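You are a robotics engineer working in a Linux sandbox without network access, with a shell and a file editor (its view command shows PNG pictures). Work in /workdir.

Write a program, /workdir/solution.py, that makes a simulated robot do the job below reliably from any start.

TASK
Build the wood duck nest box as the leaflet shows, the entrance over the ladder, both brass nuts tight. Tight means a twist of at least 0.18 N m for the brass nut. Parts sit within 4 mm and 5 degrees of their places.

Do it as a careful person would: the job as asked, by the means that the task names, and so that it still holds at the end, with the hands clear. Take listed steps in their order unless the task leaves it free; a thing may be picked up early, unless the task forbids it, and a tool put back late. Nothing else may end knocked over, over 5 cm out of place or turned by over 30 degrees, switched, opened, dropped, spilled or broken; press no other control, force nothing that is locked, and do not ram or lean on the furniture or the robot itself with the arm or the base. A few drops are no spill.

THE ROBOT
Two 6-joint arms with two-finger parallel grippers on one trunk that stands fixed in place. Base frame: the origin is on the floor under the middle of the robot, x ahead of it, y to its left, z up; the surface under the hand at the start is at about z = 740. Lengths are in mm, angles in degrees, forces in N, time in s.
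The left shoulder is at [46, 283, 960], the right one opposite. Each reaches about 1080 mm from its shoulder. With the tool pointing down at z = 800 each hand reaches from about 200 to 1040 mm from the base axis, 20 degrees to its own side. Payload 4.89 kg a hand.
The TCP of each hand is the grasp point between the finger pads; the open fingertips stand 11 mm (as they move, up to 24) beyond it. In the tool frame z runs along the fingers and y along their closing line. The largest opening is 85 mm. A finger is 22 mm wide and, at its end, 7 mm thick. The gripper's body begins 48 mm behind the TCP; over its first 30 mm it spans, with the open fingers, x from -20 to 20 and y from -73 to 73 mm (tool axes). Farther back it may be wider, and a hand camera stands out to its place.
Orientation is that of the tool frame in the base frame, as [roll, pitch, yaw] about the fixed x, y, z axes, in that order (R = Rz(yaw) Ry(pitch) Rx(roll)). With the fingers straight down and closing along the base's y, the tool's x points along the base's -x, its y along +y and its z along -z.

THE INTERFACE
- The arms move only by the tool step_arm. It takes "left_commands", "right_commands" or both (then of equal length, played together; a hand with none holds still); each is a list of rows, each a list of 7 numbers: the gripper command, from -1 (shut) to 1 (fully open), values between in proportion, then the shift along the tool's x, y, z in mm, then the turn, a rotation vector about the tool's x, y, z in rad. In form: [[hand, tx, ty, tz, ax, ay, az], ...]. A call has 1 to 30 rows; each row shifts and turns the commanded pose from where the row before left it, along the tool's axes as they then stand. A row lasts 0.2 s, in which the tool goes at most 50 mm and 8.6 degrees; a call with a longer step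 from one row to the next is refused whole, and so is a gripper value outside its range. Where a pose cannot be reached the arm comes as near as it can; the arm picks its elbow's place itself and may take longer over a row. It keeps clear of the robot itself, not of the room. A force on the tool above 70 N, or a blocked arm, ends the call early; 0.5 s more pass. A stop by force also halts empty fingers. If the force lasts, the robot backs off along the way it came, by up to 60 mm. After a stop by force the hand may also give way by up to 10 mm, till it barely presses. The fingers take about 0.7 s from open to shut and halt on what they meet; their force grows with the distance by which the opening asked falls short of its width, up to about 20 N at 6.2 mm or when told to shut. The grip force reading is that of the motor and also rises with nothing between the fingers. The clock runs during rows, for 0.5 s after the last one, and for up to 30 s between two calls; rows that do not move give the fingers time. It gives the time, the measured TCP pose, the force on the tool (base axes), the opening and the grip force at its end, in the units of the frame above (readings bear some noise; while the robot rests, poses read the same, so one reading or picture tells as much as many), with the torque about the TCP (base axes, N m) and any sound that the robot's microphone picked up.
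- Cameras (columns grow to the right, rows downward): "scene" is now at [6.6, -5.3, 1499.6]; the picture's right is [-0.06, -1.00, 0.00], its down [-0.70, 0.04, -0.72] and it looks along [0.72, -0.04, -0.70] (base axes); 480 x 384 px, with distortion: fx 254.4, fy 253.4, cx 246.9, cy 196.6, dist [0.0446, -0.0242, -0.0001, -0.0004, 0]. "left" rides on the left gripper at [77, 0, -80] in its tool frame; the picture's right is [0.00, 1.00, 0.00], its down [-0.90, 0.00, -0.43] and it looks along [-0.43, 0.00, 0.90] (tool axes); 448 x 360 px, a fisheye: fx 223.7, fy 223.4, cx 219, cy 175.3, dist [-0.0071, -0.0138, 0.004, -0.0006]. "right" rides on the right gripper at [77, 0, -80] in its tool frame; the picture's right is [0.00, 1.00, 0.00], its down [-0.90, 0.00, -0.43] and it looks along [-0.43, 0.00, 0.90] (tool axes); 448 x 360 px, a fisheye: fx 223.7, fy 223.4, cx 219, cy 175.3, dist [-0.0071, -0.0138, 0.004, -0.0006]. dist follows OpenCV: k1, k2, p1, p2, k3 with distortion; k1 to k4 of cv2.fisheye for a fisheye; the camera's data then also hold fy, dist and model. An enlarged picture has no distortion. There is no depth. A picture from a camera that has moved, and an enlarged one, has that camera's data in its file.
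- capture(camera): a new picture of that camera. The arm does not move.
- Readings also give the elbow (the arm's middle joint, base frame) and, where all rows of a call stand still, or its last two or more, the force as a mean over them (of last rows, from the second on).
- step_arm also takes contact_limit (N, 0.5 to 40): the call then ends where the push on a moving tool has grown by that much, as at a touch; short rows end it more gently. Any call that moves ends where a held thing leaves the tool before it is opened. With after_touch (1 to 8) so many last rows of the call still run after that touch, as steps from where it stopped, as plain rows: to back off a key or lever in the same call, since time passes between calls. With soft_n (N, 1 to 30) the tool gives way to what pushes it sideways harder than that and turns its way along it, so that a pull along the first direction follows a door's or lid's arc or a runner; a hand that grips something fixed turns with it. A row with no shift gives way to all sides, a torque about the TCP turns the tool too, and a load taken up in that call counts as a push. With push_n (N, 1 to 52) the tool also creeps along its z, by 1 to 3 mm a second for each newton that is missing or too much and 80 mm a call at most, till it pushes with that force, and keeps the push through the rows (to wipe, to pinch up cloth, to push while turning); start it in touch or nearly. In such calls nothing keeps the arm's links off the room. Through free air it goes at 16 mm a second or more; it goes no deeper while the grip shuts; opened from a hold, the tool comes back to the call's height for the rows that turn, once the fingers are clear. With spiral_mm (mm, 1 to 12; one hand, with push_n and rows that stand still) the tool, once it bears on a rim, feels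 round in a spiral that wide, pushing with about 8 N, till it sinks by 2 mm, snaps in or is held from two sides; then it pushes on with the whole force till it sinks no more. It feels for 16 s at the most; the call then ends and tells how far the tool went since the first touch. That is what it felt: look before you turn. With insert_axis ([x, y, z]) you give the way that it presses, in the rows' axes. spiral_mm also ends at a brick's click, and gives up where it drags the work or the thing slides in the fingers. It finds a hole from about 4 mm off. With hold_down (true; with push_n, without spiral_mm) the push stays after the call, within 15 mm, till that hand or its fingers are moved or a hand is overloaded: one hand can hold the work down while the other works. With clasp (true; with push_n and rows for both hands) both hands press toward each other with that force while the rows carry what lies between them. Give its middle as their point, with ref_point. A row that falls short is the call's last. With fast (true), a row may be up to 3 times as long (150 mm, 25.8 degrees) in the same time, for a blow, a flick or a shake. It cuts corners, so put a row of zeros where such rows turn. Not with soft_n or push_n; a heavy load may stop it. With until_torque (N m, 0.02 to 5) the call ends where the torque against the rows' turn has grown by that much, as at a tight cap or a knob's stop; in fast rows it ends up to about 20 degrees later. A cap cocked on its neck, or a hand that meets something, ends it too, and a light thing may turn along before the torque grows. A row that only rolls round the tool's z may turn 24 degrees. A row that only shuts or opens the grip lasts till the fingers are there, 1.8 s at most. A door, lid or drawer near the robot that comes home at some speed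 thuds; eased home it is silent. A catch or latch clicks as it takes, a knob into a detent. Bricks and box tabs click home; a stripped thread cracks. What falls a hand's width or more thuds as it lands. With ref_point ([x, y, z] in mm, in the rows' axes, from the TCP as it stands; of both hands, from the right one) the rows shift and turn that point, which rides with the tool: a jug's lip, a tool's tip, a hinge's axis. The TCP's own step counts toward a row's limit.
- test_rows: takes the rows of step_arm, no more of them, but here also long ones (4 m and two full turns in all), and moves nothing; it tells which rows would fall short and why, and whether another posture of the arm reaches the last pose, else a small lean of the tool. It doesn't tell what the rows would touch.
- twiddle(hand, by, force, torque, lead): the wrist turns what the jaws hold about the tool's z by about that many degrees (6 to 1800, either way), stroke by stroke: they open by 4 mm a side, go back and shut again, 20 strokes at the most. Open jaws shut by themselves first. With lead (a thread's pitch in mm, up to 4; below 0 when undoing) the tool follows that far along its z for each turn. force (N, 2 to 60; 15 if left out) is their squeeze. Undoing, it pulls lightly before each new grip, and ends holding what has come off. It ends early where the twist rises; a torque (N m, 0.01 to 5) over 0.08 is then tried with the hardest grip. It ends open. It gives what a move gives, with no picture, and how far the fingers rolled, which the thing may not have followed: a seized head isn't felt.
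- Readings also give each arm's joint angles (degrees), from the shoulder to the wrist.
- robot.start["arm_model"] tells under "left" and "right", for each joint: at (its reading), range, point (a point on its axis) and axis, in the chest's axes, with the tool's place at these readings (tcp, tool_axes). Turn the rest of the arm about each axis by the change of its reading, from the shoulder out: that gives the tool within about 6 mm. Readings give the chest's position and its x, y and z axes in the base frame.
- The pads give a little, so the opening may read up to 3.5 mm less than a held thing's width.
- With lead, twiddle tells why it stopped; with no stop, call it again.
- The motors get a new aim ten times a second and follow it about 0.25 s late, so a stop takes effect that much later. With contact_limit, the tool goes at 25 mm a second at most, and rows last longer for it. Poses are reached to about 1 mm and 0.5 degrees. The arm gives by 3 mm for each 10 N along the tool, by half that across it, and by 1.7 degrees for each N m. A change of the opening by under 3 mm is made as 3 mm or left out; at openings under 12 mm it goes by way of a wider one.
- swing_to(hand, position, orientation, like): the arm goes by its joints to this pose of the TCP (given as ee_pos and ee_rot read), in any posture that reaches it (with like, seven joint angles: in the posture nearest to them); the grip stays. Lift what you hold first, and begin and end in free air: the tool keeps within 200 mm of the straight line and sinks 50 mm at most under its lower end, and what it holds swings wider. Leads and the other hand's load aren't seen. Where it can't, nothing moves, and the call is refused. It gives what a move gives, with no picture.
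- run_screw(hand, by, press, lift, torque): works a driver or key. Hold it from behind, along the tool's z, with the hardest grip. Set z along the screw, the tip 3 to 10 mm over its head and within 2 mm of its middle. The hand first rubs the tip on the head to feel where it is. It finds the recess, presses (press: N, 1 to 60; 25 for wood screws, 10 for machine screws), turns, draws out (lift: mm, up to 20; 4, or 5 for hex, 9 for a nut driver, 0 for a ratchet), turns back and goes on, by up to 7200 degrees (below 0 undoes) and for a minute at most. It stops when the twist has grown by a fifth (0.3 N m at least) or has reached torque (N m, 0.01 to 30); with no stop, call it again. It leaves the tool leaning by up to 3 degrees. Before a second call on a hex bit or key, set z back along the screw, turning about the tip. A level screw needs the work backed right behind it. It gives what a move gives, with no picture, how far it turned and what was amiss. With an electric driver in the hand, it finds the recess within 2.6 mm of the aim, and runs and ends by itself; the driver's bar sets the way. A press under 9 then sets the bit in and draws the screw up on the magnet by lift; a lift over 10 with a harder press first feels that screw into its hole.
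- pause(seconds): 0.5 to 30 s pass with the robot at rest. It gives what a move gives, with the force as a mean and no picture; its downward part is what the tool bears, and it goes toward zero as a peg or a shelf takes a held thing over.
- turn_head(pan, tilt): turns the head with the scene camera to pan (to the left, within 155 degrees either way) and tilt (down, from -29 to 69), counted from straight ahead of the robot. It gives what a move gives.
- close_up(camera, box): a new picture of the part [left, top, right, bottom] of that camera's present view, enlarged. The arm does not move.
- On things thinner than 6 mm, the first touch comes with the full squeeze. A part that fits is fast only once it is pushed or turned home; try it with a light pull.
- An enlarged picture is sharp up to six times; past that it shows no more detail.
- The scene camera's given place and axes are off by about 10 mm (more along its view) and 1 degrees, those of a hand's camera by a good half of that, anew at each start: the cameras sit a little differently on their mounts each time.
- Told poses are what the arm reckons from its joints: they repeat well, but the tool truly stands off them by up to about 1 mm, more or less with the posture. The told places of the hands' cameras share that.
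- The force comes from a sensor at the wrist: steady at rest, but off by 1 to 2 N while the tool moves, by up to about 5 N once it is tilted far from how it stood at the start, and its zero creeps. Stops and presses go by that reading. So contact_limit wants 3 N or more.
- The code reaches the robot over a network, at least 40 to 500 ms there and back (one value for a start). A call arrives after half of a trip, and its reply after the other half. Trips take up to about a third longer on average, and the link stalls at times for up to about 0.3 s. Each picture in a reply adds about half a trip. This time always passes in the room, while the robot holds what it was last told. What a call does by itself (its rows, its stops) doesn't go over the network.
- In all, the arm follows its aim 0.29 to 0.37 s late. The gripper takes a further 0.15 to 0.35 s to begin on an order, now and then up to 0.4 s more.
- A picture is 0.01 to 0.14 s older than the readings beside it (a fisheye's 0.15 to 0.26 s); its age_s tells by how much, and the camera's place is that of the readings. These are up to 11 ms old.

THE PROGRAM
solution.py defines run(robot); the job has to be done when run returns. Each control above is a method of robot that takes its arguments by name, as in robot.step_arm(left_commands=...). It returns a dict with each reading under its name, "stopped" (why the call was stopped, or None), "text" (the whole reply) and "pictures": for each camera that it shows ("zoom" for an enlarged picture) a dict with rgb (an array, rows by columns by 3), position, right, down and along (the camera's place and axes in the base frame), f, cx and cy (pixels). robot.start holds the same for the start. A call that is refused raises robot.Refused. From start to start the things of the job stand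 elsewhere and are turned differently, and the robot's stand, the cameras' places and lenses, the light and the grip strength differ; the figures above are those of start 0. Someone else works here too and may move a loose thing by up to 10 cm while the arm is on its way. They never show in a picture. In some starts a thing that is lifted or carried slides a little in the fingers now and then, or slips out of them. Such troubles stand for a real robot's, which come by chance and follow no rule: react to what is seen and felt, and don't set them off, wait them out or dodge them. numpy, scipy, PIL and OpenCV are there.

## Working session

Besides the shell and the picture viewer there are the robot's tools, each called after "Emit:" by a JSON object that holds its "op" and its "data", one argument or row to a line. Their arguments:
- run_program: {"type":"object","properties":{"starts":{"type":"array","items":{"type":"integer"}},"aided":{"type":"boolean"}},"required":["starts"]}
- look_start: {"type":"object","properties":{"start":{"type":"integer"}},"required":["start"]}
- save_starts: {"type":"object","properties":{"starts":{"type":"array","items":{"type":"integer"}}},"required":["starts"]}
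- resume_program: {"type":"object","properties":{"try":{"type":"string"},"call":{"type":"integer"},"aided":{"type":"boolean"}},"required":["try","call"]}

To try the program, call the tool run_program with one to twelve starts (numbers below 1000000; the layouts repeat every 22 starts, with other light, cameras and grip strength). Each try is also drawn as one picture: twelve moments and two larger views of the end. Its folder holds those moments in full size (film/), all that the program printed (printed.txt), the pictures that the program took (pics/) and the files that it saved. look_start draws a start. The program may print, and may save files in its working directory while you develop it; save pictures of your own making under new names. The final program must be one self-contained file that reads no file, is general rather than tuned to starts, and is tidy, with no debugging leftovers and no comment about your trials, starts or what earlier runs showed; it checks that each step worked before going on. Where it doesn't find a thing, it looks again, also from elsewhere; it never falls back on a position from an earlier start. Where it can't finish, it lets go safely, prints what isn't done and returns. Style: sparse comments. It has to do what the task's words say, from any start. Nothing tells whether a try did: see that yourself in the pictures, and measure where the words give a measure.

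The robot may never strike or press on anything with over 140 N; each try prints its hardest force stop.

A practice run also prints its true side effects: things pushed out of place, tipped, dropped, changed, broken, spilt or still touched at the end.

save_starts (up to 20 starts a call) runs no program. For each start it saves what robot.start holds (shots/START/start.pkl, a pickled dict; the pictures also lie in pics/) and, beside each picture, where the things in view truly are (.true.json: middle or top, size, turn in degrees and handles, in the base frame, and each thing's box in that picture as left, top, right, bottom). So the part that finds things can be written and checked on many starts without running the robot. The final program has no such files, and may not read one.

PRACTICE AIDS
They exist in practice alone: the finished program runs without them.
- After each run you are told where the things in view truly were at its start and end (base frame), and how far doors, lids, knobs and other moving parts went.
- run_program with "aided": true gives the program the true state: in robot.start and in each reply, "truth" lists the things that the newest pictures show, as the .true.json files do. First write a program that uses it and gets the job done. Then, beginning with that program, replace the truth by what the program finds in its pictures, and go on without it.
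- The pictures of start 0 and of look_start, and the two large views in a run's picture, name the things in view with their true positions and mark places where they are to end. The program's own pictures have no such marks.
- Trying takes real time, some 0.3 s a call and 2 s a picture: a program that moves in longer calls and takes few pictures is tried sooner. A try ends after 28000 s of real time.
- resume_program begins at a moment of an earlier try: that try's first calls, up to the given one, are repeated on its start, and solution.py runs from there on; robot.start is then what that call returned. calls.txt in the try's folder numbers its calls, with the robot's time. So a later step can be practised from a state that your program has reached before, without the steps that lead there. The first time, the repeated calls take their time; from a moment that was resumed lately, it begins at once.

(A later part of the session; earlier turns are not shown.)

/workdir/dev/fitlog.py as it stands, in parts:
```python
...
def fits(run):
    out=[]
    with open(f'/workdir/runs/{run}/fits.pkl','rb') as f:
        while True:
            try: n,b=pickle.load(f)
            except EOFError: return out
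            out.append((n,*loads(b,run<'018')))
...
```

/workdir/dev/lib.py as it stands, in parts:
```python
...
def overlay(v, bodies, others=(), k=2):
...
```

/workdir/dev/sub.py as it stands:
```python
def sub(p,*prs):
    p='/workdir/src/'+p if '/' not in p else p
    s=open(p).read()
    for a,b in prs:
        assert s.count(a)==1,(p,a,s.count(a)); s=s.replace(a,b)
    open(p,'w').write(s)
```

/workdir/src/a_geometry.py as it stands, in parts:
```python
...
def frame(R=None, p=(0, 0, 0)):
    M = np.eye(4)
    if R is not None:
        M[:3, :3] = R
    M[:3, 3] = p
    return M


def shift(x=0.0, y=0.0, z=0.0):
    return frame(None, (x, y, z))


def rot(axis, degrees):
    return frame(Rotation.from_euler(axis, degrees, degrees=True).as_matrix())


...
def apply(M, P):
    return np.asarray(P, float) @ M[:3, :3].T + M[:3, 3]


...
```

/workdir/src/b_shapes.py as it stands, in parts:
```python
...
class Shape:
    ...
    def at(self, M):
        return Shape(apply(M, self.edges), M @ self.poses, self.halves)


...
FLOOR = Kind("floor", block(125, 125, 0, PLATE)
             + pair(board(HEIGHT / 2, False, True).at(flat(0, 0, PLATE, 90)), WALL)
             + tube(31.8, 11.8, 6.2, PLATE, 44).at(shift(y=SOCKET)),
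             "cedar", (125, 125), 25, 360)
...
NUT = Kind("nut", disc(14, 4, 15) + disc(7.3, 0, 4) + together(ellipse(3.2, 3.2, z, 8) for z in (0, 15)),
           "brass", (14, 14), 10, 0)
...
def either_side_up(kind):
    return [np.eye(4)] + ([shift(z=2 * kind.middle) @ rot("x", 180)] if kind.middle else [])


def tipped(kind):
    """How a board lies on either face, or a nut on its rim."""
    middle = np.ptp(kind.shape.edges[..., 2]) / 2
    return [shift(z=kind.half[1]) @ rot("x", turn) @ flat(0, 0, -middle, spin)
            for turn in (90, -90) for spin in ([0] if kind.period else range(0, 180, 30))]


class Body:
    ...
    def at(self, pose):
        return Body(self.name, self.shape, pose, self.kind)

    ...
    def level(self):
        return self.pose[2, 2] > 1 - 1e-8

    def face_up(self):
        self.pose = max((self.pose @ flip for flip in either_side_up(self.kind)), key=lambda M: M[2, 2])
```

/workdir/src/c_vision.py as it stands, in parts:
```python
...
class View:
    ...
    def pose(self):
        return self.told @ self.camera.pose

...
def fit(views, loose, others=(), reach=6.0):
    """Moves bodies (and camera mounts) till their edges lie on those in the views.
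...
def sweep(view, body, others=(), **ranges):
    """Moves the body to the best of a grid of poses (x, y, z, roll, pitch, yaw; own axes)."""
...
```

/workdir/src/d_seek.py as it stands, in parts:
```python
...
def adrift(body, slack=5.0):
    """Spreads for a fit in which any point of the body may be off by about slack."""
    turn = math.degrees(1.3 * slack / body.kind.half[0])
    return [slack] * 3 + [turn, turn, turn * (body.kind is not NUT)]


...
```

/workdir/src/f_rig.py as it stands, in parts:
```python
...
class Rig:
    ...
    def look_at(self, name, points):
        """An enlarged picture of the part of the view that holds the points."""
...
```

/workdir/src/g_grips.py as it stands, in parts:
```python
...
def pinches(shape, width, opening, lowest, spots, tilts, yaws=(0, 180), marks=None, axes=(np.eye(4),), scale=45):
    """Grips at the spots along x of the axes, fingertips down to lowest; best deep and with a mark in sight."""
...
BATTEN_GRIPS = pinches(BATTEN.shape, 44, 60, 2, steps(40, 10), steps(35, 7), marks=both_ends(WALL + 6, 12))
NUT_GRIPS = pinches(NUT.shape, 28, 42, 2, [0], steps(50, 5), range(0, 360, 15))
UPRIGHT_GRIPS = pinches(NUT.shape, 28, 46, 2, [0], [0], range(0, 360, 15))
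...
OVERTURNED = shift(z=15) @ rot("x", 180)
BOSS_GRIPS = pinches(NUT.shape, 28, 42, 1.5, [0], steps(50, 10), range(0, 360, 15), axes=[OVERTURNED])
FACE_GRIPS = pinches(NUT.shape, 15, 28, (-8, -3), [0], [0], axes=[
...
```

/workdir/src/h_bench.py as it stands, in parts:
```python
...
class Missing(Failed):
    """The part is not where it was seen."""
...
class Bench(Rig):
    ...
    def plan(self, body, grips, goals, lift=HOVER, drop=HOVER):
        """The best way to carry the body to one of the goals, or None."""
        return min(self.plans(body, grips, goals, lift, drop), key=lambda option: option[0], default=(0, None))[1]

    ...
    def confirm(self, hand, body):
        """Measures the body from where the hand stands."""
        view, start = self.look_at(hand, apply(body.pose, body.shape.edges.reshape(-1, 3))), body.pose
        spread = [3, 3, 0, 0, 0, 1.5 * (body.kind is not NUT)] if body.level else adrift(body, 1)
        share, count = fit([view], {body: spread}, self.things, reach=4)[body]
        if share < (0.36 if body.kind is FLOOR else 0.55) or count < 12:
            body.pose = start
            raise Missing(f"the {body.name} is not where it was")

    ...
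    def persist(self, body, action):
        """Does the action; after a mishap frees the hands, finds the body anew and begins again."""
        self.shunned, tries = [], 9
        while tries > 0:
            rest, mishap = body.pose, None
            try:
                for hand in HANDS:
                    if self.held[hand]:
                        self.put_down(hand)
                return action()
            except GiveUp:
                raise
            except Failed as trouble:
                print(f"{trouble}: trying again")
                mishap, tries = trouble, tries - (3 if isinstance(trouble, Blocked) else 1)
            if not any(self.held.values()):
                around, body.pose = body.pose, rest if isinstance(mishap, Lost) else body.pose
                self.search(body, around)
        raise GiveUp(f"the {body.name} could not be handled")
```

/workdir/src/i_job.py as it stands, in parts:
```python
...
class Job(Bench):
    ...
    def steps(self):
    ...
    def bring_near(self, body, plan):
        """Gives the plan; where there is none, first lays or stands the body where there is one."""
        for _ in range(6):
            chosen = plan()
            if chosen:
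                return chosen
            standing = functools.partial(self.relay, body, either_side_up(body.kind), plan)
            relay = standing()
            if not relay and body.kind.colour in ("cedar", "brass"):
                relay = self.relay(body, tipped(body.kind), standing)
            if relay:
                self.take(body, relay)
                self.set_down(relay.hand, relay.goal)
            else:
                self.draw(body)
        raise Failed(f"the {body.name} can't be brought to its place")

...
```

```bash
cd /workdir; awk '/== 23 /{f=1} f' runs/029_start145/printed.txt | cut -c1-220 | head -120; cat dev/hook.py | head -80
```

```text
 404 == 23 the left nut  t=1055 real=81776
 407    fit nut [2.4 -1.8 0.0 -0.0 0.0 0.0] 0.97/141
 410   took nut UPRIGHT_GRIPS left at [657.3 603.7 740.0] 180 [-0.00 0.00 1.00] grip [0.0 0.0 25.9] [0.00 0.00 -1.00] off [0.0 -0.0 -0.2 -0.3 -0.0 0.1] gap 27.7
 411    SOUND ['heard: thud']
 411    step_arm left {} [703.9 257.6 1214.3] F [-0.3 0.1 -0.9] gap 0.0 -> stopped in row 19 (left hand): the held thing left the tool; the commanded pose is now the measured one | 
the nut slipped out of the left hand: trying again
 418   SEEK nut True spot [745 344 768] middle [716.1 240.0 753.0] 48 x [0.66 0.74 -0.08] z [0.00 0.11 0.99]
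 424   SEEK nut True spot [716 240 754] middle [715.9 241.0 759.6] -132 x [-0.66 -0.75 0.02] z [0.01 -0.04 -1.00]
the nut is out of reach: trying again
 430   SEEK nut True spot [716 241 768] middle [715.8 240.2 752.6] 48 x [0.66 0.75 -0.04] z [-0.00 0.06 1.00]
 436   SEEK nut True spot [716 240 754] middle [715.8 240.8 759.7] 26 x [0.90 0.44 -0.01] z [-0.00 -0.02 -1.00]
the nut is out of reach: trying again
 442   SEEK nut True spot [716 241 768] middle [715.8 240.4 752.2] 0 x [1.00 0.00 0.02] z [-0.02 0.05 1.00]
 448   SEEK nut True spot [716 240 754] middle [715.8 241.2 760.8] -12 x [0.98 -0.21 -0.01] z [-0.01 -0.01 -1.00]
 450    fit nut [-1.3 0.3 1.5 0.3 0.8 0.0] 0.88/132
 453   took nut BOSS_GRIPS left at [714.5 241.3 765.4] -12 [0.01 -0.01 -1.00] grip [-11.5 -0.0 -11.9] [0.64 0.00 0.77] off [-0.0 0.0 -0.4 0.3 0.1 0.3] gap 27.0
 456    step_arm left {'contact_limit': 4} [927.9 418.6 766.1] F [2.3 -0.4 2.3] gap 27.0 -> CONTACT | 
 459    fit nut [-0.1 -0.3 0.6 -3.7 -3.8 0.0] 0.59/147
 459   set down at [928.5 405.9 754.0] -135 [-0.00 -1.00 0.00]
 461    fit nut [0.1 -0.3 0.1 -0.5 1.1 0.0] 0.21/140
the nut is not where it was: trying again
 467   SEEK nut True spot [928 405 760] middle [925.3 399.0 754.5] 2 x [0.67 0.02 -0.75] z [0.01 -1.00 -0.01]
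 473   SEEK nut True spot [925 398 754] middle [924.8 399.3 755.0] 1 x [0.72 0.01 -0.70] z [-0.01 -1.00 -0.02]
 475    fit nut [0.0 -0.0 -0.9 -0.9 1.9 -0.0] 0.97/176
 478   took nut FACE_GRIPS left at [924.9 406.3 755.1] 3 [0.03 -1.00 -0.03] grip [-14.3 8.2 7.5] [0.87 -0.50 -0.00] off [0.2 -0.0 0.3 -0.1 -0.0 -0.3] gap 15.2
 481    step_arm left {'contact_limit': 4} [888.3 238.2 771.3] F [-0.6 0.7 0.9] gap 15.2 -> CONTACT | 
 484    fit nut [-0.3 -0.5 -0.5 -0.8 -1.6 -0.0] 0.71/173
 484   set down at [896.0 238.4 754.0] -90 [-1.00 0.00 0.00]
 486    fit nut [0.0 -0.4 0.2 3.6 -0.9 -0.0] 0.28/141
the nut is not where it was: trying again
 492   SEEK nut True spot [896 239 760] middle [889.6 242.7 754.8] -90 x [0.00 -0.50 -0.87] z [-1.00 0.01 -0.01]
 498   SEEK nut True spot [888 243 755] middle [890.5 243.1 754.2] -89 x [0.01 -0.50 -0.87] z [-1.00 -0.01 -0.01]
PADDING---------------------------------------------------------------------------------------------------------------------------------------------------------------------------------------------------------------------
 499 FAILED the nut could not be handled

if QUICK:
    def _tighten(self, hand, grip):
        self.release(hand, shift(z=22) @ self.tool(hand))
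    Job.tighten = _tighten
if DROPS:
    _play = Job.play
    def _dropping(self, hand, poses, opening=None, rest=0, **options):
        rnd = LOG.setdefault('rnd', np.random.default_rng(int(self.start['pictures']['scene']['rgb'].sum()) + SEED))
        body = self.held[hand] and self.held[hand][0]
        if body and body.kind is not FLOOR and DROP_NAME in body.name and not options and len(poses) > 9 and LOG.get('dropped') != LOG['k'] and LOG['k'] in DROP_STEPS and rnd.random() < DROPS * (1 if 'board' in body.name else 2):
            LOG['dropped'] = LOG['k']
            row = int(min(3 + rnd.exponential(5), len(poses) - 1))
            _play(self, hand, poses[:row], opening)
            say('  LETTING GO (test) of', body.name, 'row', row, 'of', len(poses), _v(body.pose[:3, 3]), f'{yaw_of(body.pose):.0f}')
            self.held[hand] = None
            self.grip(hand, self.ajar[hand] + 10)
            try:
                self.play(hand, poses[row:row + 3], rest=3)
            except Exception:
                pass
            self.grip(hand, 0)
            raise Lost('test drop')
        return _play(self, hand, poses, opening, rest, **options)
    Job.play = _dropping
```

```bash
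cd /workdir/dev; cat > /tmp/p1.py <<'EOF'
from sub import sub
sub('h_bench.py',
('''        """Measures the body from where the hand stands."""
        view, start = self.look_at(hand, apply(body.pose, body.shape.edges.reshape(-1, 3))), body.pose
        spread = [3, 3, 0, 0, 0, 1.5 * (body.kind is not NUT)] if body.level else adrift(body, 1)
        share, count = fit([view], {body: spread}, self.things, reach=4)[body]
        if share < (0.36 if body.kind is FLOOR else 0.55) or count < 12:
''','''        """Measures the body from where the hand stands; a nut on its rim may have rolled."""
        view, start = self.look_at(hand, apply(body.pose, body.shape.edges.reshape(-1, 3))), body.pose
        spread = [3, 3, 0, 0, 0, 1.5 * (body.kind is not NUT)] if body.level else adrift(body, 1)
        if body.kind is NUT and abs(start[2, 2]) < 0.3:
            body.pose = start @ rot("z", math.degrees(math.atan2(-start[2, 0], start[2, 1])))
            sweep(view, body, self.things, x=steps(12, 1))
            body.pose = frame(start[:3, :3], body.pose[:3, 3])
        share, count = fit([view], {body: spread}, self.things, reach=4)[body]
        if share < (0.36 if body.kind is FLOOR else 0.55) or count < 12:
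'''),
('self.shunned, tries = [], 9','self.shunned, tries = [], 16'),
('tries - (3 if isinstance(trouble, Blocked) else 1)','tries - (4 if isinstance(trouble, Blocked) else 1)'),
)
sub('g_grips.py',
('NUT_GRIPS = pinches(NUT.shape, 28, 42, 2, [0], steps(50, 5), range(0, 360, 15))','NUT_GRIPS = pinches(NUT.shape, 28, 42, (2, 5), [0], steps(50, 5), range(0, 360, 15))'),
('BOSS_GRIPS = pinches(NUT.shape, 28, 42, 1.5, [0]','BOSS_GRIPS = pinches(NUT.shape, 28, 42, (1.5, 4.5), [0]'),
)
sub('i_job.py',
('''        for _ in range(6):
            chosen = plan()
            if chosen:
                return chosen
            standing''','''        for turn in range(6):
            chosen = plan()
            if chosen:
                return chosen
            standing'''),
('''                relay = self.relay(body, tipped(body.kind), standing)
''','''                relay = self.relay(body, tipped(body.kind), standing)
            if not relay and body.kind is NUT and turn == 0:
                relay = self.relay(body, [OVERTURNED], lambda: True)
'''),
)
EOF
PYTHONPATH=. python /tmp/p1.py; cat y8.py; cat t_redo.py; cat y2.py; ls /workdir/runs/029_start145 | head -50; cat rec.py
```

```text
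import sys; ARGS2=sys.argv[1:]; sys.argv=['x']
from t_redo import *
def gname(g): return next(k for k,v in vars(sys.modules['lib']).items() if v is g)
for a in ARGS2:
    run,k,n=a.split(':'); job,b,views=at_seek(run,int(k),int(n))
    obstacles=job.obstacles([b,job.table])
    print(a,b.pose[:3,3],[ (t.name,t.pose[:2,3].round().tolist()) for t in job.things if 'board' not in t.name])
    for g in HOLDS[b.name]:
        for h in HANDS:
            c=g.costs+job.access(h,b.pose@g.poses,HOVER,g.opening,obstacles,1)
            ok=np.where(c<np.inf)[0]; ok=ok[np.argsort(c[ok])]
            print('  ',gname(g),h,len(ok),'of',len(c),[((b.pose@g.poses[i])[:3,3].round().tolist(),(b.pose@g.poses[i])[:3,2].round(2).tolist()) for i in ok[:3]])
    print('  places standing',len(job.places(b,either_side_up(b.kind))),'flat',len(job.places(b,tipped(b.kind))))
"""t_redo.py RUN:STEP:SEEK ... : plans on from the pose found in that seek (fake robot)"""
import sys; ARGS=sys.argv[1:]; sys.argv=['x']
from t_step import *
import io,contextlib
def at_seek(run,k,n):
    job=resume(run,k); job.shunned=[]
    views,body,others,area,spot=fitlog.loads(open(f'/workdir/runs/{run}/seek{n}.bin','rb').read())
    line=[l for l in open(f'/workdir/runs/{run}/printed.txt') if l.startswith(f'{n:4d}   SEEK')][0]
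    g=lambda key:np.array(line.split(f' {key} [')[1].split(']')[0].split(),float)
    x,z=unit(g('x')),unit(g('z')); y=unit(np.cross(z,x)); R=np.c_[np.cross(y,z),y,z]
    pose=frame(R,g('middle')-R@body.shape.edges.reshape(-1,3).mean(0))
    same=[t for t in job.things if t.name==body.name]
    if body.kind is NUT and len(same)<len([o for o in others if o.name=='nut'])+1:
        b=[t for t in job.nuts.values() if t not in job.things][0]; job.things.append(b)
    else: b=max(same,key=lambda t:min([np.abs(t.pose-o.pose).max() for o in others if o.name==body.name],default=0))
    b.pose=pose
    return job,b,views
if __name__=='__main__':
  for a in ARGS:
    run,k,n=a.split(':'); k=int(k); job,b,views=at_seek(run,k,int(n)); t=time.time()
    job.persist=lambda b,a:a()
    print(a,play(job,k,k+1),round(time.time()-t),'s',' | '.join(job.log),flush=True)
DEBUG=True
from fitlog import *
run=sys.argv[1]; ns=[int(a) for a in sys.argv[2:]]
ims=[]
for n,views,loose,others,reach in fits(run):
    if n in ns:
        r=fit(views,loose,others,reach); print(n,{b.name:r[b] for b in r})
        im=overlay(views[0],[b for b in loose if isinstance(b,Body)],others,1); ims.append(cv2.resize(im,(448,448)))
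ims+=[ims[0]*0]*(-len(ims)%3)
cv2.imwrite('v/a.png',np.vstack([np.hstack(ims[i:i+3]) for i in range(0,len(ims),3)]))
calls.txt
check0.bin
check1.bin
check10.bin
check11.bin
check12.bin
check13.bin
check14.bin
check15.bin
check16.bin
check17.bin
check18.bin
check19.bin
check2.bin
check20.bin
check21.bin
check22.bin
check23.bin
check3.bin
check4.bin
check5.bin
check6.bin
check7.bin
check8.bin
check9.bin
film
film.png
fits.pkl
log.pkl
pics
printed.txt
seek216.bin
seek382.bin
seek388.bin
seek418.bin
seek424.bin
seek430.bin
seek436.bin
seek442.bin
seek448.bin
seek467.bin
seek473.bin
seek492.bin
seek498.bin
seek60.bin
seek75.bin
seek87.bin
solution.py

class Recorder:
    def __init__(self, robot):
        import pickle
        self._r, self.Refused, self.start = robot, robot.Refused, robot.start
        self._f = open('log.pkl', 'wb'); self._p = pickle; self.n = 0
        self._put('start', {}, robot.start)
    def _put(self, name, kw, res):
        out = dict(res) if isinstance(res, dict) else res
        if isinstance(out, dict) and 'pictures' in out:
            out['pictures'] = {c: {**p, 'rgb': cv2.imencode('.png', np.ascontiguousarray(p['rgb']))[1]} for c, p in out['pictures'].items()}
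        self._p.dump((name, kw, out), self._f); self._f.flush()
    def __getattr__(self, name):
        def call(**kw):
            res = getattr(self._r, name)(**kw); self.n += 1
            self._put(name, kw, res); return res
        return call
```

```bash
cd /workdir/dev; cat > /tmp/p2.py <<'EOF'
from sub import sub
sub('h_bench.py',
('''            body.pose = start @ rot("z", math.degrees(math.atan2(-start[2, 0], start[2, 1])))
            sweep(view, body, self.things, x=steps(12, 1))
            body.pose = frame(start[:3, :3], body.pose[:3, 3])
''','''            sweep(view, body, self.things, x=steps(12, 1))
'''))
sub('b_shapes.py',
('''    def face_up(self):
        self.pose = max((self.pose @ flip for flip in either_side_up(self.kind)), key=lambda M: M[2, 2])
''','''    def face_up(self):
        """Of the poses that look alike takes the most upright; for a tilted nut, one whose x axis is level."""
        self.pose = max((self.pose @ flip for flip in either_side_up(self.kind)), key=lambda M: M[2, 2])
        if self.kind is NUT and abs(self.pose[2, 2]) < 0.999:
            self.pose = self.pose @ rot("z", math.degrees(math.atan2(-self.pose[2, 0], self.pose[2, 1])))
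'''))
EOF
PYTHONPATH=. python /tmp/p2.py; cat lib.py fitlog.py; cat > z11.py <<'EOF'
DEBUG=True
from fitlog import *
import glob
ims=[]
for run in sorted(os.path.basename(p) for p in glob.glob('/workdir/runs/02[5-9]_*')):
    if not os.path.exists(f'/workdir/runs/{run}/fits.pkl'): continue
    try: it=list(fits(run))
    except Exception as e: print(run,'skip',e); continue
    for n,views,loose,others,reach in it:
        b=[b for b in loose if isinstance(b,Body)][0]
        if b.name=='nut' and abs(b.pose[2,2])<0.3 and len(views)==1 and reach==4 and loose[b][0]==1:
            start=b.pose; r0=fit(views,loose,others,reach)[b]; p0=b.pose
            b.pose=start; b.kind=NUT; b.face_up(); sweep(views[0],b,others,x=steps(12,1)); r1=fit(views,loose,others,reach)[b]
            c=lambda M:apply(M,b.centre)
            print(run,n,np.round(r0,2),np.round(c(p0)-c(start),1),'->',np.round(r1,2),np.round(c(b.pose)-c(start),1))
            ims.append(cv2.resize(overlay(views[0],[b],others,1),(300,300)))
ims=ims[:16]; ims+=[ims[0]*0]*(-len(ims)%4)
cv2.imwrite('v/a.png',np.vstack([np.hstack(ims[i:i+4]) for i in range(0,len(ims),4)]))
EOF
time python z11.py
```

```text
import sys, glob, pickle, time, json
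sys.path.insert(0,'/workdir/dev')
from logs import *; from mont import mont
for _f in sorted(glob.glob('/workdir/src/[a-y]_*.py')): exec(compile(open(_f).read(),_f,'exec'))
np.set_printoptions(precision=2,suppress=True,linewidth=170)
def mkviews(run, mounts=None):
    cams={c:Camera(c) for c in ('left','right','scene')}
    for c in cams:
        if mounts: cams[c].pose=mounts[c]
    V=[]
    for p in pics(run):
        v=View(p,cams[p['cam']],p['state'].get(p['cam']+'_finger_gap',85)); v.n=p['n']; v.truth=p['truth']; v.state=p['state']; V.append(v)
    return V
RUNS=['006_start0','006_start2','006_start4']+[f'007_start{s}' for s in (1,5,7,9,10,12,13,14,15,16,17,18)]
def overlay(v, bodies, others=(), k=2):
    im=cv2.resize(v.rgb[...,::-1].copy(),None,fx=k,fy=k,interpolation=cv2.INTER_CUBIC)
    for b in bodies:
        P,D=edge_points(v,b,list(bodies)+list(others))
        if not len(P): continue
        _,_,uv,nrm,sl=edge_geometry(v,b.pose,P,D)
        off,st=edge_search(v,uv,nrm,np.full(len(P),3.))
        for p,o,s in zip(uv,off,st):
            cv2.circle(im,tuple(np.round(((p+.5)*k-.5)*8).astype(int)),9,(0,255,0) if abs(o)<1.2 and s>.06 else (255,0,255),-1,cv2.LINE_AA,3)
    return im
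def rectify(v, M, W, H, s):
    a,b=np.meshgrid(np.arange(-W*s,W*s)/s,np.arange(-H*s,H*s)/s)
    uv=v.project(apply(M,np.stack([a,-b,a*0],-1))).astype('f4')
    o=cv2.remap(v.rgb[...,::-1].copy(),uv[...,0],uv[...,1],cv2.INTER_CUBIC)
    for k in range(-W//10*10,W+1,10): cv2.line(o,(int((k+W)*s),0),(int((k+W)*s),8 if k%50 else 20),(255,255,255))
    for k in range(-H//10*10,H+1,10): cv2.line(o,(0,int((k+H)*s)),(8 if k%50 else 20,int((k+H)*s)),(255,255,255))
    return o
DEBUG=True
from lib import *
import io, zlib, __main__
OLD={'WALL_BOARD':BOARD.shape,'ENTRANCE':ENTRANCE.shape,'TOP_BOARD':TOP_BOARD.shape}
class U(pickle.Unpickler):
    old=False
    def persistent_load(s,n): return None if n=='ROBOT' else OLD[n] if s.old and n in OLD else globals().get(n)
    def find_class(s,m,n): return globals()[n] if n in ('Shape','Body','Camera','View','Arm','Job','Plan','Boxes','Kind','Grips') else super().find_class(m,n)
def loads(b,old=False):
    u=U(io.BytesIO(zlib.decompress(b))); u.old=old; return u.load()
def fits(run):
    out=[]
    with open(f'/workdir/runs/{run}/fits.pkl','rb') as f:
        while True:
            try: n,b=pickle.load(f)
            except EOFError: return out
            out.append((n,*loads(b,run<'018')))
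def truths(run):
    T={}
    with open(f'/workdir/runs/{run}/log.pkl','rb') as f:
        n=0
        while True:
            try: name,kw,res=pickle.load(f)
            except EOFError: return T
            T[n]=res.get('truth') or []; n+=1
def mend(bodies):
    for b in bodies:
        for k in (BOARD,ENTRANCE,TOP_BOARD):
            if b.name==k.name: b.kind=kTraceback (most recent call last):
  File "/workdir/dev/z11.py", line 5, in <module>
    for run in sorted(os.path.basename(p) for p in glob.glob('/workdir/runs/02[5-9]_*')):
               ~~~~~~^^^^^^^^^^^^^^^^^^^^^^^^^^^^^^^^^^^^^^^^^^^^^^^^^^^^^^^^^^^^^^^^^^^
  File "/workdir/dev/z11.py", line 5, in <genexpr>
    for run in sorted(os.path.basename(p) for p in glob.glob('/workdir/runs/02[5-9]_*')):
                      ^^
NameError: name 'os' is not defined. Did you forget to import 'os'?

real	0m1.441s
user	0m1.263s
sys	0m0.221s
```

```bash
cd /workdir/dev; sed -i 's/^import glob/import glob,os/' z11.py; time python z11.py
```

```text
025_start107 480 [  0.6 154. ] [-0.   0.2 -0. ] -> [  0.98 155.  ] [ 4.   0.7 -0.1]
025_start107 483 [  0.62 139.  ] [ 0.9 -0.4 -0.1] -> [  0.98 140.  ] [ 4.1 -0.4 -0.2]
026_start113 57 [  0.38 193.  ] [ 0.2 -0.6  0.4] -> [  0.93 183.  ] [-0.1  5.   0.2]
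029_start143 473 [  0.73 147.  ] [-0.3 -0.1  0.4] -> [  0.98 147.  ] [-2.9  0.1 -0.2]
029_start143 475 [  0.72 156.  ] [-0.1  0.4 -1.3] -> [  0.7 156. ] [ 0.7  0.3 -1.2]
029_start145 459 [  0.59 147.  ] [ 0.2 -0.5  0.6] -> [  0.97 150.  ] [-4.8 -0.  -0.2]
029_start145 461 [  0.21 140.  ] [-0.2 -0.1 -0.2] -> [  0.96 142.  ] [-4.9 -0.5 -0.6]
029_start145 475 [  0.97 176.  ] [ 0.3  0.9 -0.1] -> [  0.75 179.  ] [-7.5  0.7  0. ]
029_start145 484 [  0.71 173.  ] [0.5 0.6 0.3] -> [  0.86 168.  ] [0.5 4.2 0.5]
029_start145 486 [  0.28 141.  ] [-0.2  0.8 -0.4] -> [  0.99 140.  ] [-0.6  4.8 -0.6]
029_start152 391 [  0.43 194.  ] [-0.9 -0.1  0.1] -> [  0.92 196.  ] [-4.2  0.4 -0. ]
029_start152 405 [  0.87 155.  ] [-0. -1. -1.] -> [  0.9 154. ] [ 1. -1. -1.]
real	0m12.756s
user	0m11.672s
sys	0m1.138s
```

```bash
cd /workdir/dev; cat > /tmp/p3.py <<'EOF'
from sub import sub
sub('h_bench.py',
('''        view, start = self.look_at(hand, apply(body.pose, body.shape.edges.reshape(-1, 3))), body.pose
        spread = [3, 3, 0, 0, 0, 1.5 * (body.kind is not NUT)] if body.level else adrift(body, 1)
        if body.kind is NUT and abs(start[2, 2]) < 0.3:
            sweep(view, body, self.things, x=steps(12, 1))
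        share, count = fit([view], {body: spread}, self.things, reach=4)[body]
        if share < (0.36 if body.kind is FLOOR else 0.55) or count < 12:
            body.pose = start
            raise Missing(f"the {body.name} is not where it was")
''','''        view = self.look_at(hand, apply(body.pose, body.shape.edges.reshape(-1, 3)))
        spread = [3, 3, 0, 0, 0, 1.5 * (body.kind is not NUT)] if body.level else adrift(body, 1)
        others, found = [b for b in self.things if b is not body], []
        for roll in steps(12, 3) if body.kind is NUT and abs(body.pose[2, 2]) < 0.3 else [0]:
            trial = body.at(body.pose @ shift(roll))
            found.append((*fit([view], {trial: spread}, others, reach=4)[trial], trial.pose))
        share, count, pose = max(found, key=lambda option: option[0])
        if share < (0.36 if body.kind is FLOOR else 0.55) or count < 12:
            raise Missing(f"the {body.name} is not where it was")
        body.pose = pose
'''))
EOF
PYTHONPATH=. python /tmp/p3.py; python - <<'EOF'
s=open('z11.py').read()
s=s.replace("sweep(views[0],b,others,x=steps(12,1)); r1=fit(views,loose,others,reach)[b]","""oth=[o for o in others if o is not b]; F=[]
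            for roll in steps(12,3):
                t=b.at(b.pose@shift(roll)); F.append((*fit(views,{t:loose[b]},oth,4)[t],t.pose))
            *r1,b.pose=max(F,key=lambda o:o[0])""")
open('z11.py','w').write(s)
EOF
time python z11.py; grep -n "def fit\|_fit" dbg.py | head; sed -n 1,200p dbg.py | grep -n "confirm\|fit" | head -20
```

```text
025_start107 480 [  0.6 154. ] [-0.   0.2 -0. ] -> [  0.97 154.  ] [ 3.8  0.7 -0. ]
025_start107 483 [  0.62 139.  ] [ 0.9 -0.4 -0.1] -> [  0.98 140.  ] [ 4.2 -0.4 -0.2]
026_start113 57 [  0.38 193.  ] [ 0.2 -0.6  0.4] -> [  0.94 184.  ] [-0.1  4.9  0.1]
029_start143 473 [  0.73 147.  ] [-0.3 -0.1  0.4] -> [  0.98 147.  ] [-2.9  0.1 -0.2]
029_start143 475 [  0.72 156.  ] [-0.1  0.4 -1.3] -> [  0.72 157.  ] [-0.1  0.4 -1.3]
029_start145 459 [  0.59 147.  ] [ 0.2 -0.5  0.6] -> [  0.97 150.  ] [-4.7 -0.  -0.2]
029_start145 461 [  0.21 140.  ] [-0.2 -0.1 -0.2] -> [  0.96 142.  ] [-4.8 -0.6 -0.6]
029_start145 475 [  0.97 176.  ] [ 0.3  0.9 -0.1] -> [  0.97 176.  ] [ 0.2  0.9 -0.2]
029_start145 484 [  0.71 173.  ] [0.5 0.6 0.3] -> [  0.85 177.  ] [0.7 3.4 0.3]
029_start145 486 [  0.28 141.  ] [-0.2  0.8 -0.4] -> [  0.99 141.  ] [-0.5  4.9 -0.6]
029_start152 391 [  0.43 194.  ] [-0.9 -0.1  0.1] -> [  0.92 196.  ] [-4.2  0.4  0. ]
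029_start152 405 [  0.87 155.  ] [-0. -1. -1.] -> [  0.88 154.  ] [ 0.  -1.  -0.9]
19:_fit = fit
20:def fit(views, loose, others=(), reach=6.0):
21:    if not LOG['on']: return _fit(views, loose, others, reach)
25:    out = _fit(views, loose, others, reach)
19:_fit = fit
20:def fit(views, loose, others=(), reach=6.0):
21:    if not LOG['on']: return _fit(views, loose, others, reach)
23:    with open('fits.pkl', 'ab') as f: pickle.dump((LOG['rec'].n + LOG['n0'], dumps((views, loose, list(others), reach))), f)
25:    out = _fit(views, loose, others, reach)
26:    say('   fit', ' | '.join(f"{b.name} {_v(untwist(inv(before[b]) @ b.pose))} {out[b][0]:.2f}/{out[b][1]}" for b in out))
real	0m13.200s
user	0m13.014s
sys	0m0.323s
```

```bash
cd /workdir; awk '/== 1 /{f=1} /== 3 /{f=0} f' runs/029_start145/printed.txt | cut -c1-260 | head -60; grep -n -B6 -A8 "missed" runs/029_start151/printed.txt | cut -c1-260
```

```text
  22 == 1 the ladder  t=42 real=79548
  24    fit nut [-1.9 0.6 0.0 0.0 0.0 -0.0] 0.99/141
  27   took nut NUT_GRIPS left at [671.8 185.1 740.0] -0 [0.00 -0.00 1.00] grip [-0.0 -4.6 27.9] [0.00 0.26 -0.97] off [-0.1 -0.0 -0.2 -0.0 0.4 0.2] gap 27.4
  31    step_arm left {'contact_limit': 4} [659.0 607.4 767.5] F [0.5 0.0 0.9] gap 27.4 -> CONTACT | 
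  34    fit nut [-1.2 0.5 0.0 0.0 -0.0 -0.0] 0.99/141
  34   set down at [658.5 602.4 740.0] 180 [0.00 0.00 1.00]
  37    fit nut [-0.8 -0.9 0.0 -0.0 -0.0 -0.0] 0.98/141
  40   took nut NUT_GRIPS right at [679.7 -93.4 740.0] -0 [-0.00 0.00 1.00] grip [0.0 4.6 27.9] [-0.00 -0.26 -0.97] off [-0.0 -0.0 -0.4 -0.1 0.0 -0.0] gap 27.0
  44    step_arm right {'contact_limit': 4} [650.4 -554.7 769.4] F [0.5 0.2 2.0] gap 26.2 -> CONTACT | 
  47    fit nut [-0.6 0.7 0.0 -0.0 -0.0 0.0] 0.99/141
  47   set down at [650.5 -549.6 740.0] 180 [0.00 0.00 1.00]
  50    fit ladder [0.2 0.2 -0.0 0.0 -0.0 0.3] 0.73/452
  52    step_arm left {'contact_limit': 6} [670.1 43.9 793.4] F [-0.3 2.6 -1.1] gap 66.5 -> CONTACT | 
the left hand missed the ladder: trying again
  60   SEEK ladder True spot [669 40 760] middle [664.4 25.5 749.1] -104 x [-0.24 -0.97 -0.00] z [-0.27 0.06 0.96]
  62    fit ladder [-0.1 -0.3 0.5 -0.3 -0.0 0.2] 0.58/661
  65   took ladder CLEAT_GRIPS left at [670.3 40.6 740.9] -104 [-0.26 0.06 0.96] grip [-17.5 3.1 39.7] [-0.00 -0.17 -0.98] off [-0.1 0.0 -0.2 0.3 0.1 -0.2] gap 30.0
  68    step_arm left {'contact_limit': 4} [700.5 92.0 790.8] F [-0.3 0.9 -0.9] gap 0.0 -> stopped in row 4 (left hand): the held thing left the tool; the commanded pose is now the measured one | 
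the ladder slipped out of the left hand: trying again
  75   SEEK ladder True spot [688 79 760] middle [679.3 68.4 756.1] -117 x [-0.45 -0.89 -0.08] z [-0.04 -0.07 1.00]
  77    fit ladder [1.1 0.9 -0.6 -0.1 -0.6 0.1] 0.74/437
  79    step_arm left {'contact_limit': 6} [681.7 70.6 777.5] F [-1.3 1.8 -0.3] gap 66.5 -> CONTACT | 
the left hand missed the ladder: trying again
  87   SEEK ladder True spot [687 82 760] middle [679.3 68.3 755.9] -117 x [-0.45 -0.89 -0.08] z [-0.05 -0.07 1.00]
  89    fit ladder [0.7 1.0 0.2 -0.1 -0.1 -0.0] 0.75/420
  92   took ladder LADDER_GRIPS left at [687.4 82.0 748.4] -117 [-0.04 -0.07 1.00] grip [-19.3 0.0 25.2] [-0.71 0.00 -0.71] off [2.8 -0.0 -3.7 -0.5 0.3 -0.1] gap 50.2
  94    fit ladder [-1.1 0.9 1.1 -0.3 0.5 -0.3] 0.82/291
  94    fit floor [0.6 -0.9 -0.0 0.0 0.0 0.3] 0.11/527
  94    fit floor [-0.0 1.1 -0.0 -0.0 -0.0 0.1] 0.25/303
  94    fit floor [0.7 0.5 -0.0 -0.0 0.0 0.1] 0.21/387
  94    fit floor [-0.6 -0.1 0.0 -0.0 0.0 -0.5] 0.44/426
  94    fit floor [-0.7 -0.5 0.0 0.0 0.0 -0.1] 0.26/446
  94    fit floor [-0.3 -0.5 0.0 0.0 0.0 0.1] 0.26/434
  94    fit floor [1.0 -0.3 0.0 -0.0 0.0 -0.9] 0.85/419
  94    fit floor [-0.0 -1.0 -0.0 0.0 0.0 -0.4] 0.21/425
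  94    fit floor [-0.4 0.3 -0.0 -0.0 0.0 -0.1] 0.19/441
  94    fit floor [-1.2 0.7 -0.0 0.0 -0.0 0.6] 0.18/439
  96    fit ladder [-0.5 0.1 -0.0 -0.1 0.5 -0.1] 0.87/285
  96    fit floor [0.1 -0.8 0.0 0.0 -0.0 0.1] 0.69/552
  98    step_arm left {'contact_limit': 6} [749.6 68.6 840.6] F [0.0 0.3 2.1] gap 50.2 -> CONTACT | 
  98   seat True [-0.0 0.1 -0.3 -0.0 -0.2 0.0] box [842.2 38.5 740.0] 71.4
 101    fit ladder [0.6 0.3 -0.5 0.0 -0.1 0.3] 0.90/309
 101   installed ladder [0.5 -0.8 0.0 0.0 0.0 0.0]
 101 == 2 bringing the floor within reach  t=236 real=79923
 103    fit floor [-0.4 0.4 0.0 -0.0 -0.0 -0.0] 0.76/623
 106   took floor FLOOR_GRIPS left at [841.7 38.2 740.0] 71 [-0.00 -0.00 1.00] grip [97.5 4.8 67.5] [-0.00 -0.26 -0.97] off [-0.6 -0.0 -0.7 0.2 -0.1 0.3] gap 14.8
 110    fit floor [0.2 -0.7 0.0 0.0 0.0 -0.1] 0.74/682
1-   0 == 0 finding the parts  t=0 real=79471
2-  22 rack [741 334] -0 | rack [740 -336] -0 | floor [856 10] 85 | roof half [955 336] 86 | roof half [954 -339] 93 | batten [884 -562] 7 | ladder [665 15] -99 | leaflet [1158 130] 15 | nut [615 159] -0 | nut [794 -161] -0 [568 1348 -650 655]
3-  22 == 1 the ladder  t=50 real=79562
4-  25    fit nut [0.1 0.1 0.0 0.0 -0.0 0.0] 1.00/142
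5:the left hand missed the nut: trying again
6-  36   SEEK nut True spot [615 159 760] middle [599.2 106.9 746.1] -0 x [1.00 -0.00 0.00] z [-0.00 0.00 1.00]
7-  42   SEEK nut True spot [599 107 747] middle [599.7 107.4 746.1] 60 x [0.50 0.86 -0.00] z [-0.00 0.00 1.00]
8-  44    fit nut [0.1 0.0 0.0 -0.0 -0.0 -0.0] 0.97/141
9-  47   took nut NUT_GRIPS left at [599.7 107.4 740.0] 60 [-0.00 0.00 1.00] grip [0.4 -1.5 26.8] [-0.02 0.08 -1.00] off [0.4 0.0 -0.6 0.3 0.2 0.4] gap 27.5
10-  50    step_arm left {'contact_limit': 4} [897.4 544.9 767.1] F [0.7 0.4 -0.3] gap 27.5 -> CONTACT | 
11-  53    fit nut [-0.2 -0.8 0.0 -0.0 -0.0 -0.0] 0.98/141
12-  53   set down at [898.1 543.2 740.0] 180 [0.00 0.00 1.00]
13-  56    fit nut [-0.6 -0.0 0.0 0.0 -0.0 -0.0] 0.96/52
```

```bash
cd /workdir/dev; cat sheet.py; python sheet.py 029_start145 48 90; head -3 ../runs/029_start145/printed.txt | cut -c1-400
```

```text
import sys, glob, os
from PIL import Image, ImageDraw
run, lo, hi = sys.argv[1], int(sys.argv[2]), int(sys.argv[3])
cols = int(sys.argv[4]) if len(sys.argv) > 4 else 5
fs = [f for f in sorted(glob.glob(f'/workdir/runs/{run}/pics/*.png')) if lo <= int(os.path.basename(f)[:3]) <= hi]
w = 1500 // cols; h = w * 4 // 5
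im = Image.new('RGB', (cols * w, h * ((len(fs) + cols - 1) // cols)))
for i, f in enumerate(fs):
    p = Image.open(f).convert('RGB'); p.thumbnail((w, h))
    im.paste(p, (i % cols * w, i // cols * h))
    ImageDraw.Draw(im).text((i % cols * w + 3, i // cols * h + 3), os.path.basename(f), fill='yellow')
im.save('/workdir/dev/v/sheet.png'); print(len(fs))
8
   0 == 0 finding the parts  t=0 real=79470
  22 rack [741 386] 0 | rack [740 -285] -0 | floor [892 47] 72 | roof half [1058 -245] 5 | roof half [1006 437] 97 | batten [832 -494] 167 | ladder [669 40] -104 | leaflet [1143 208] 2 | nut [681 -92] -0 | nut [674 185] -0 [568 1351 -602 706]
  22 == 1 the ladder  t=42 real=79548
```

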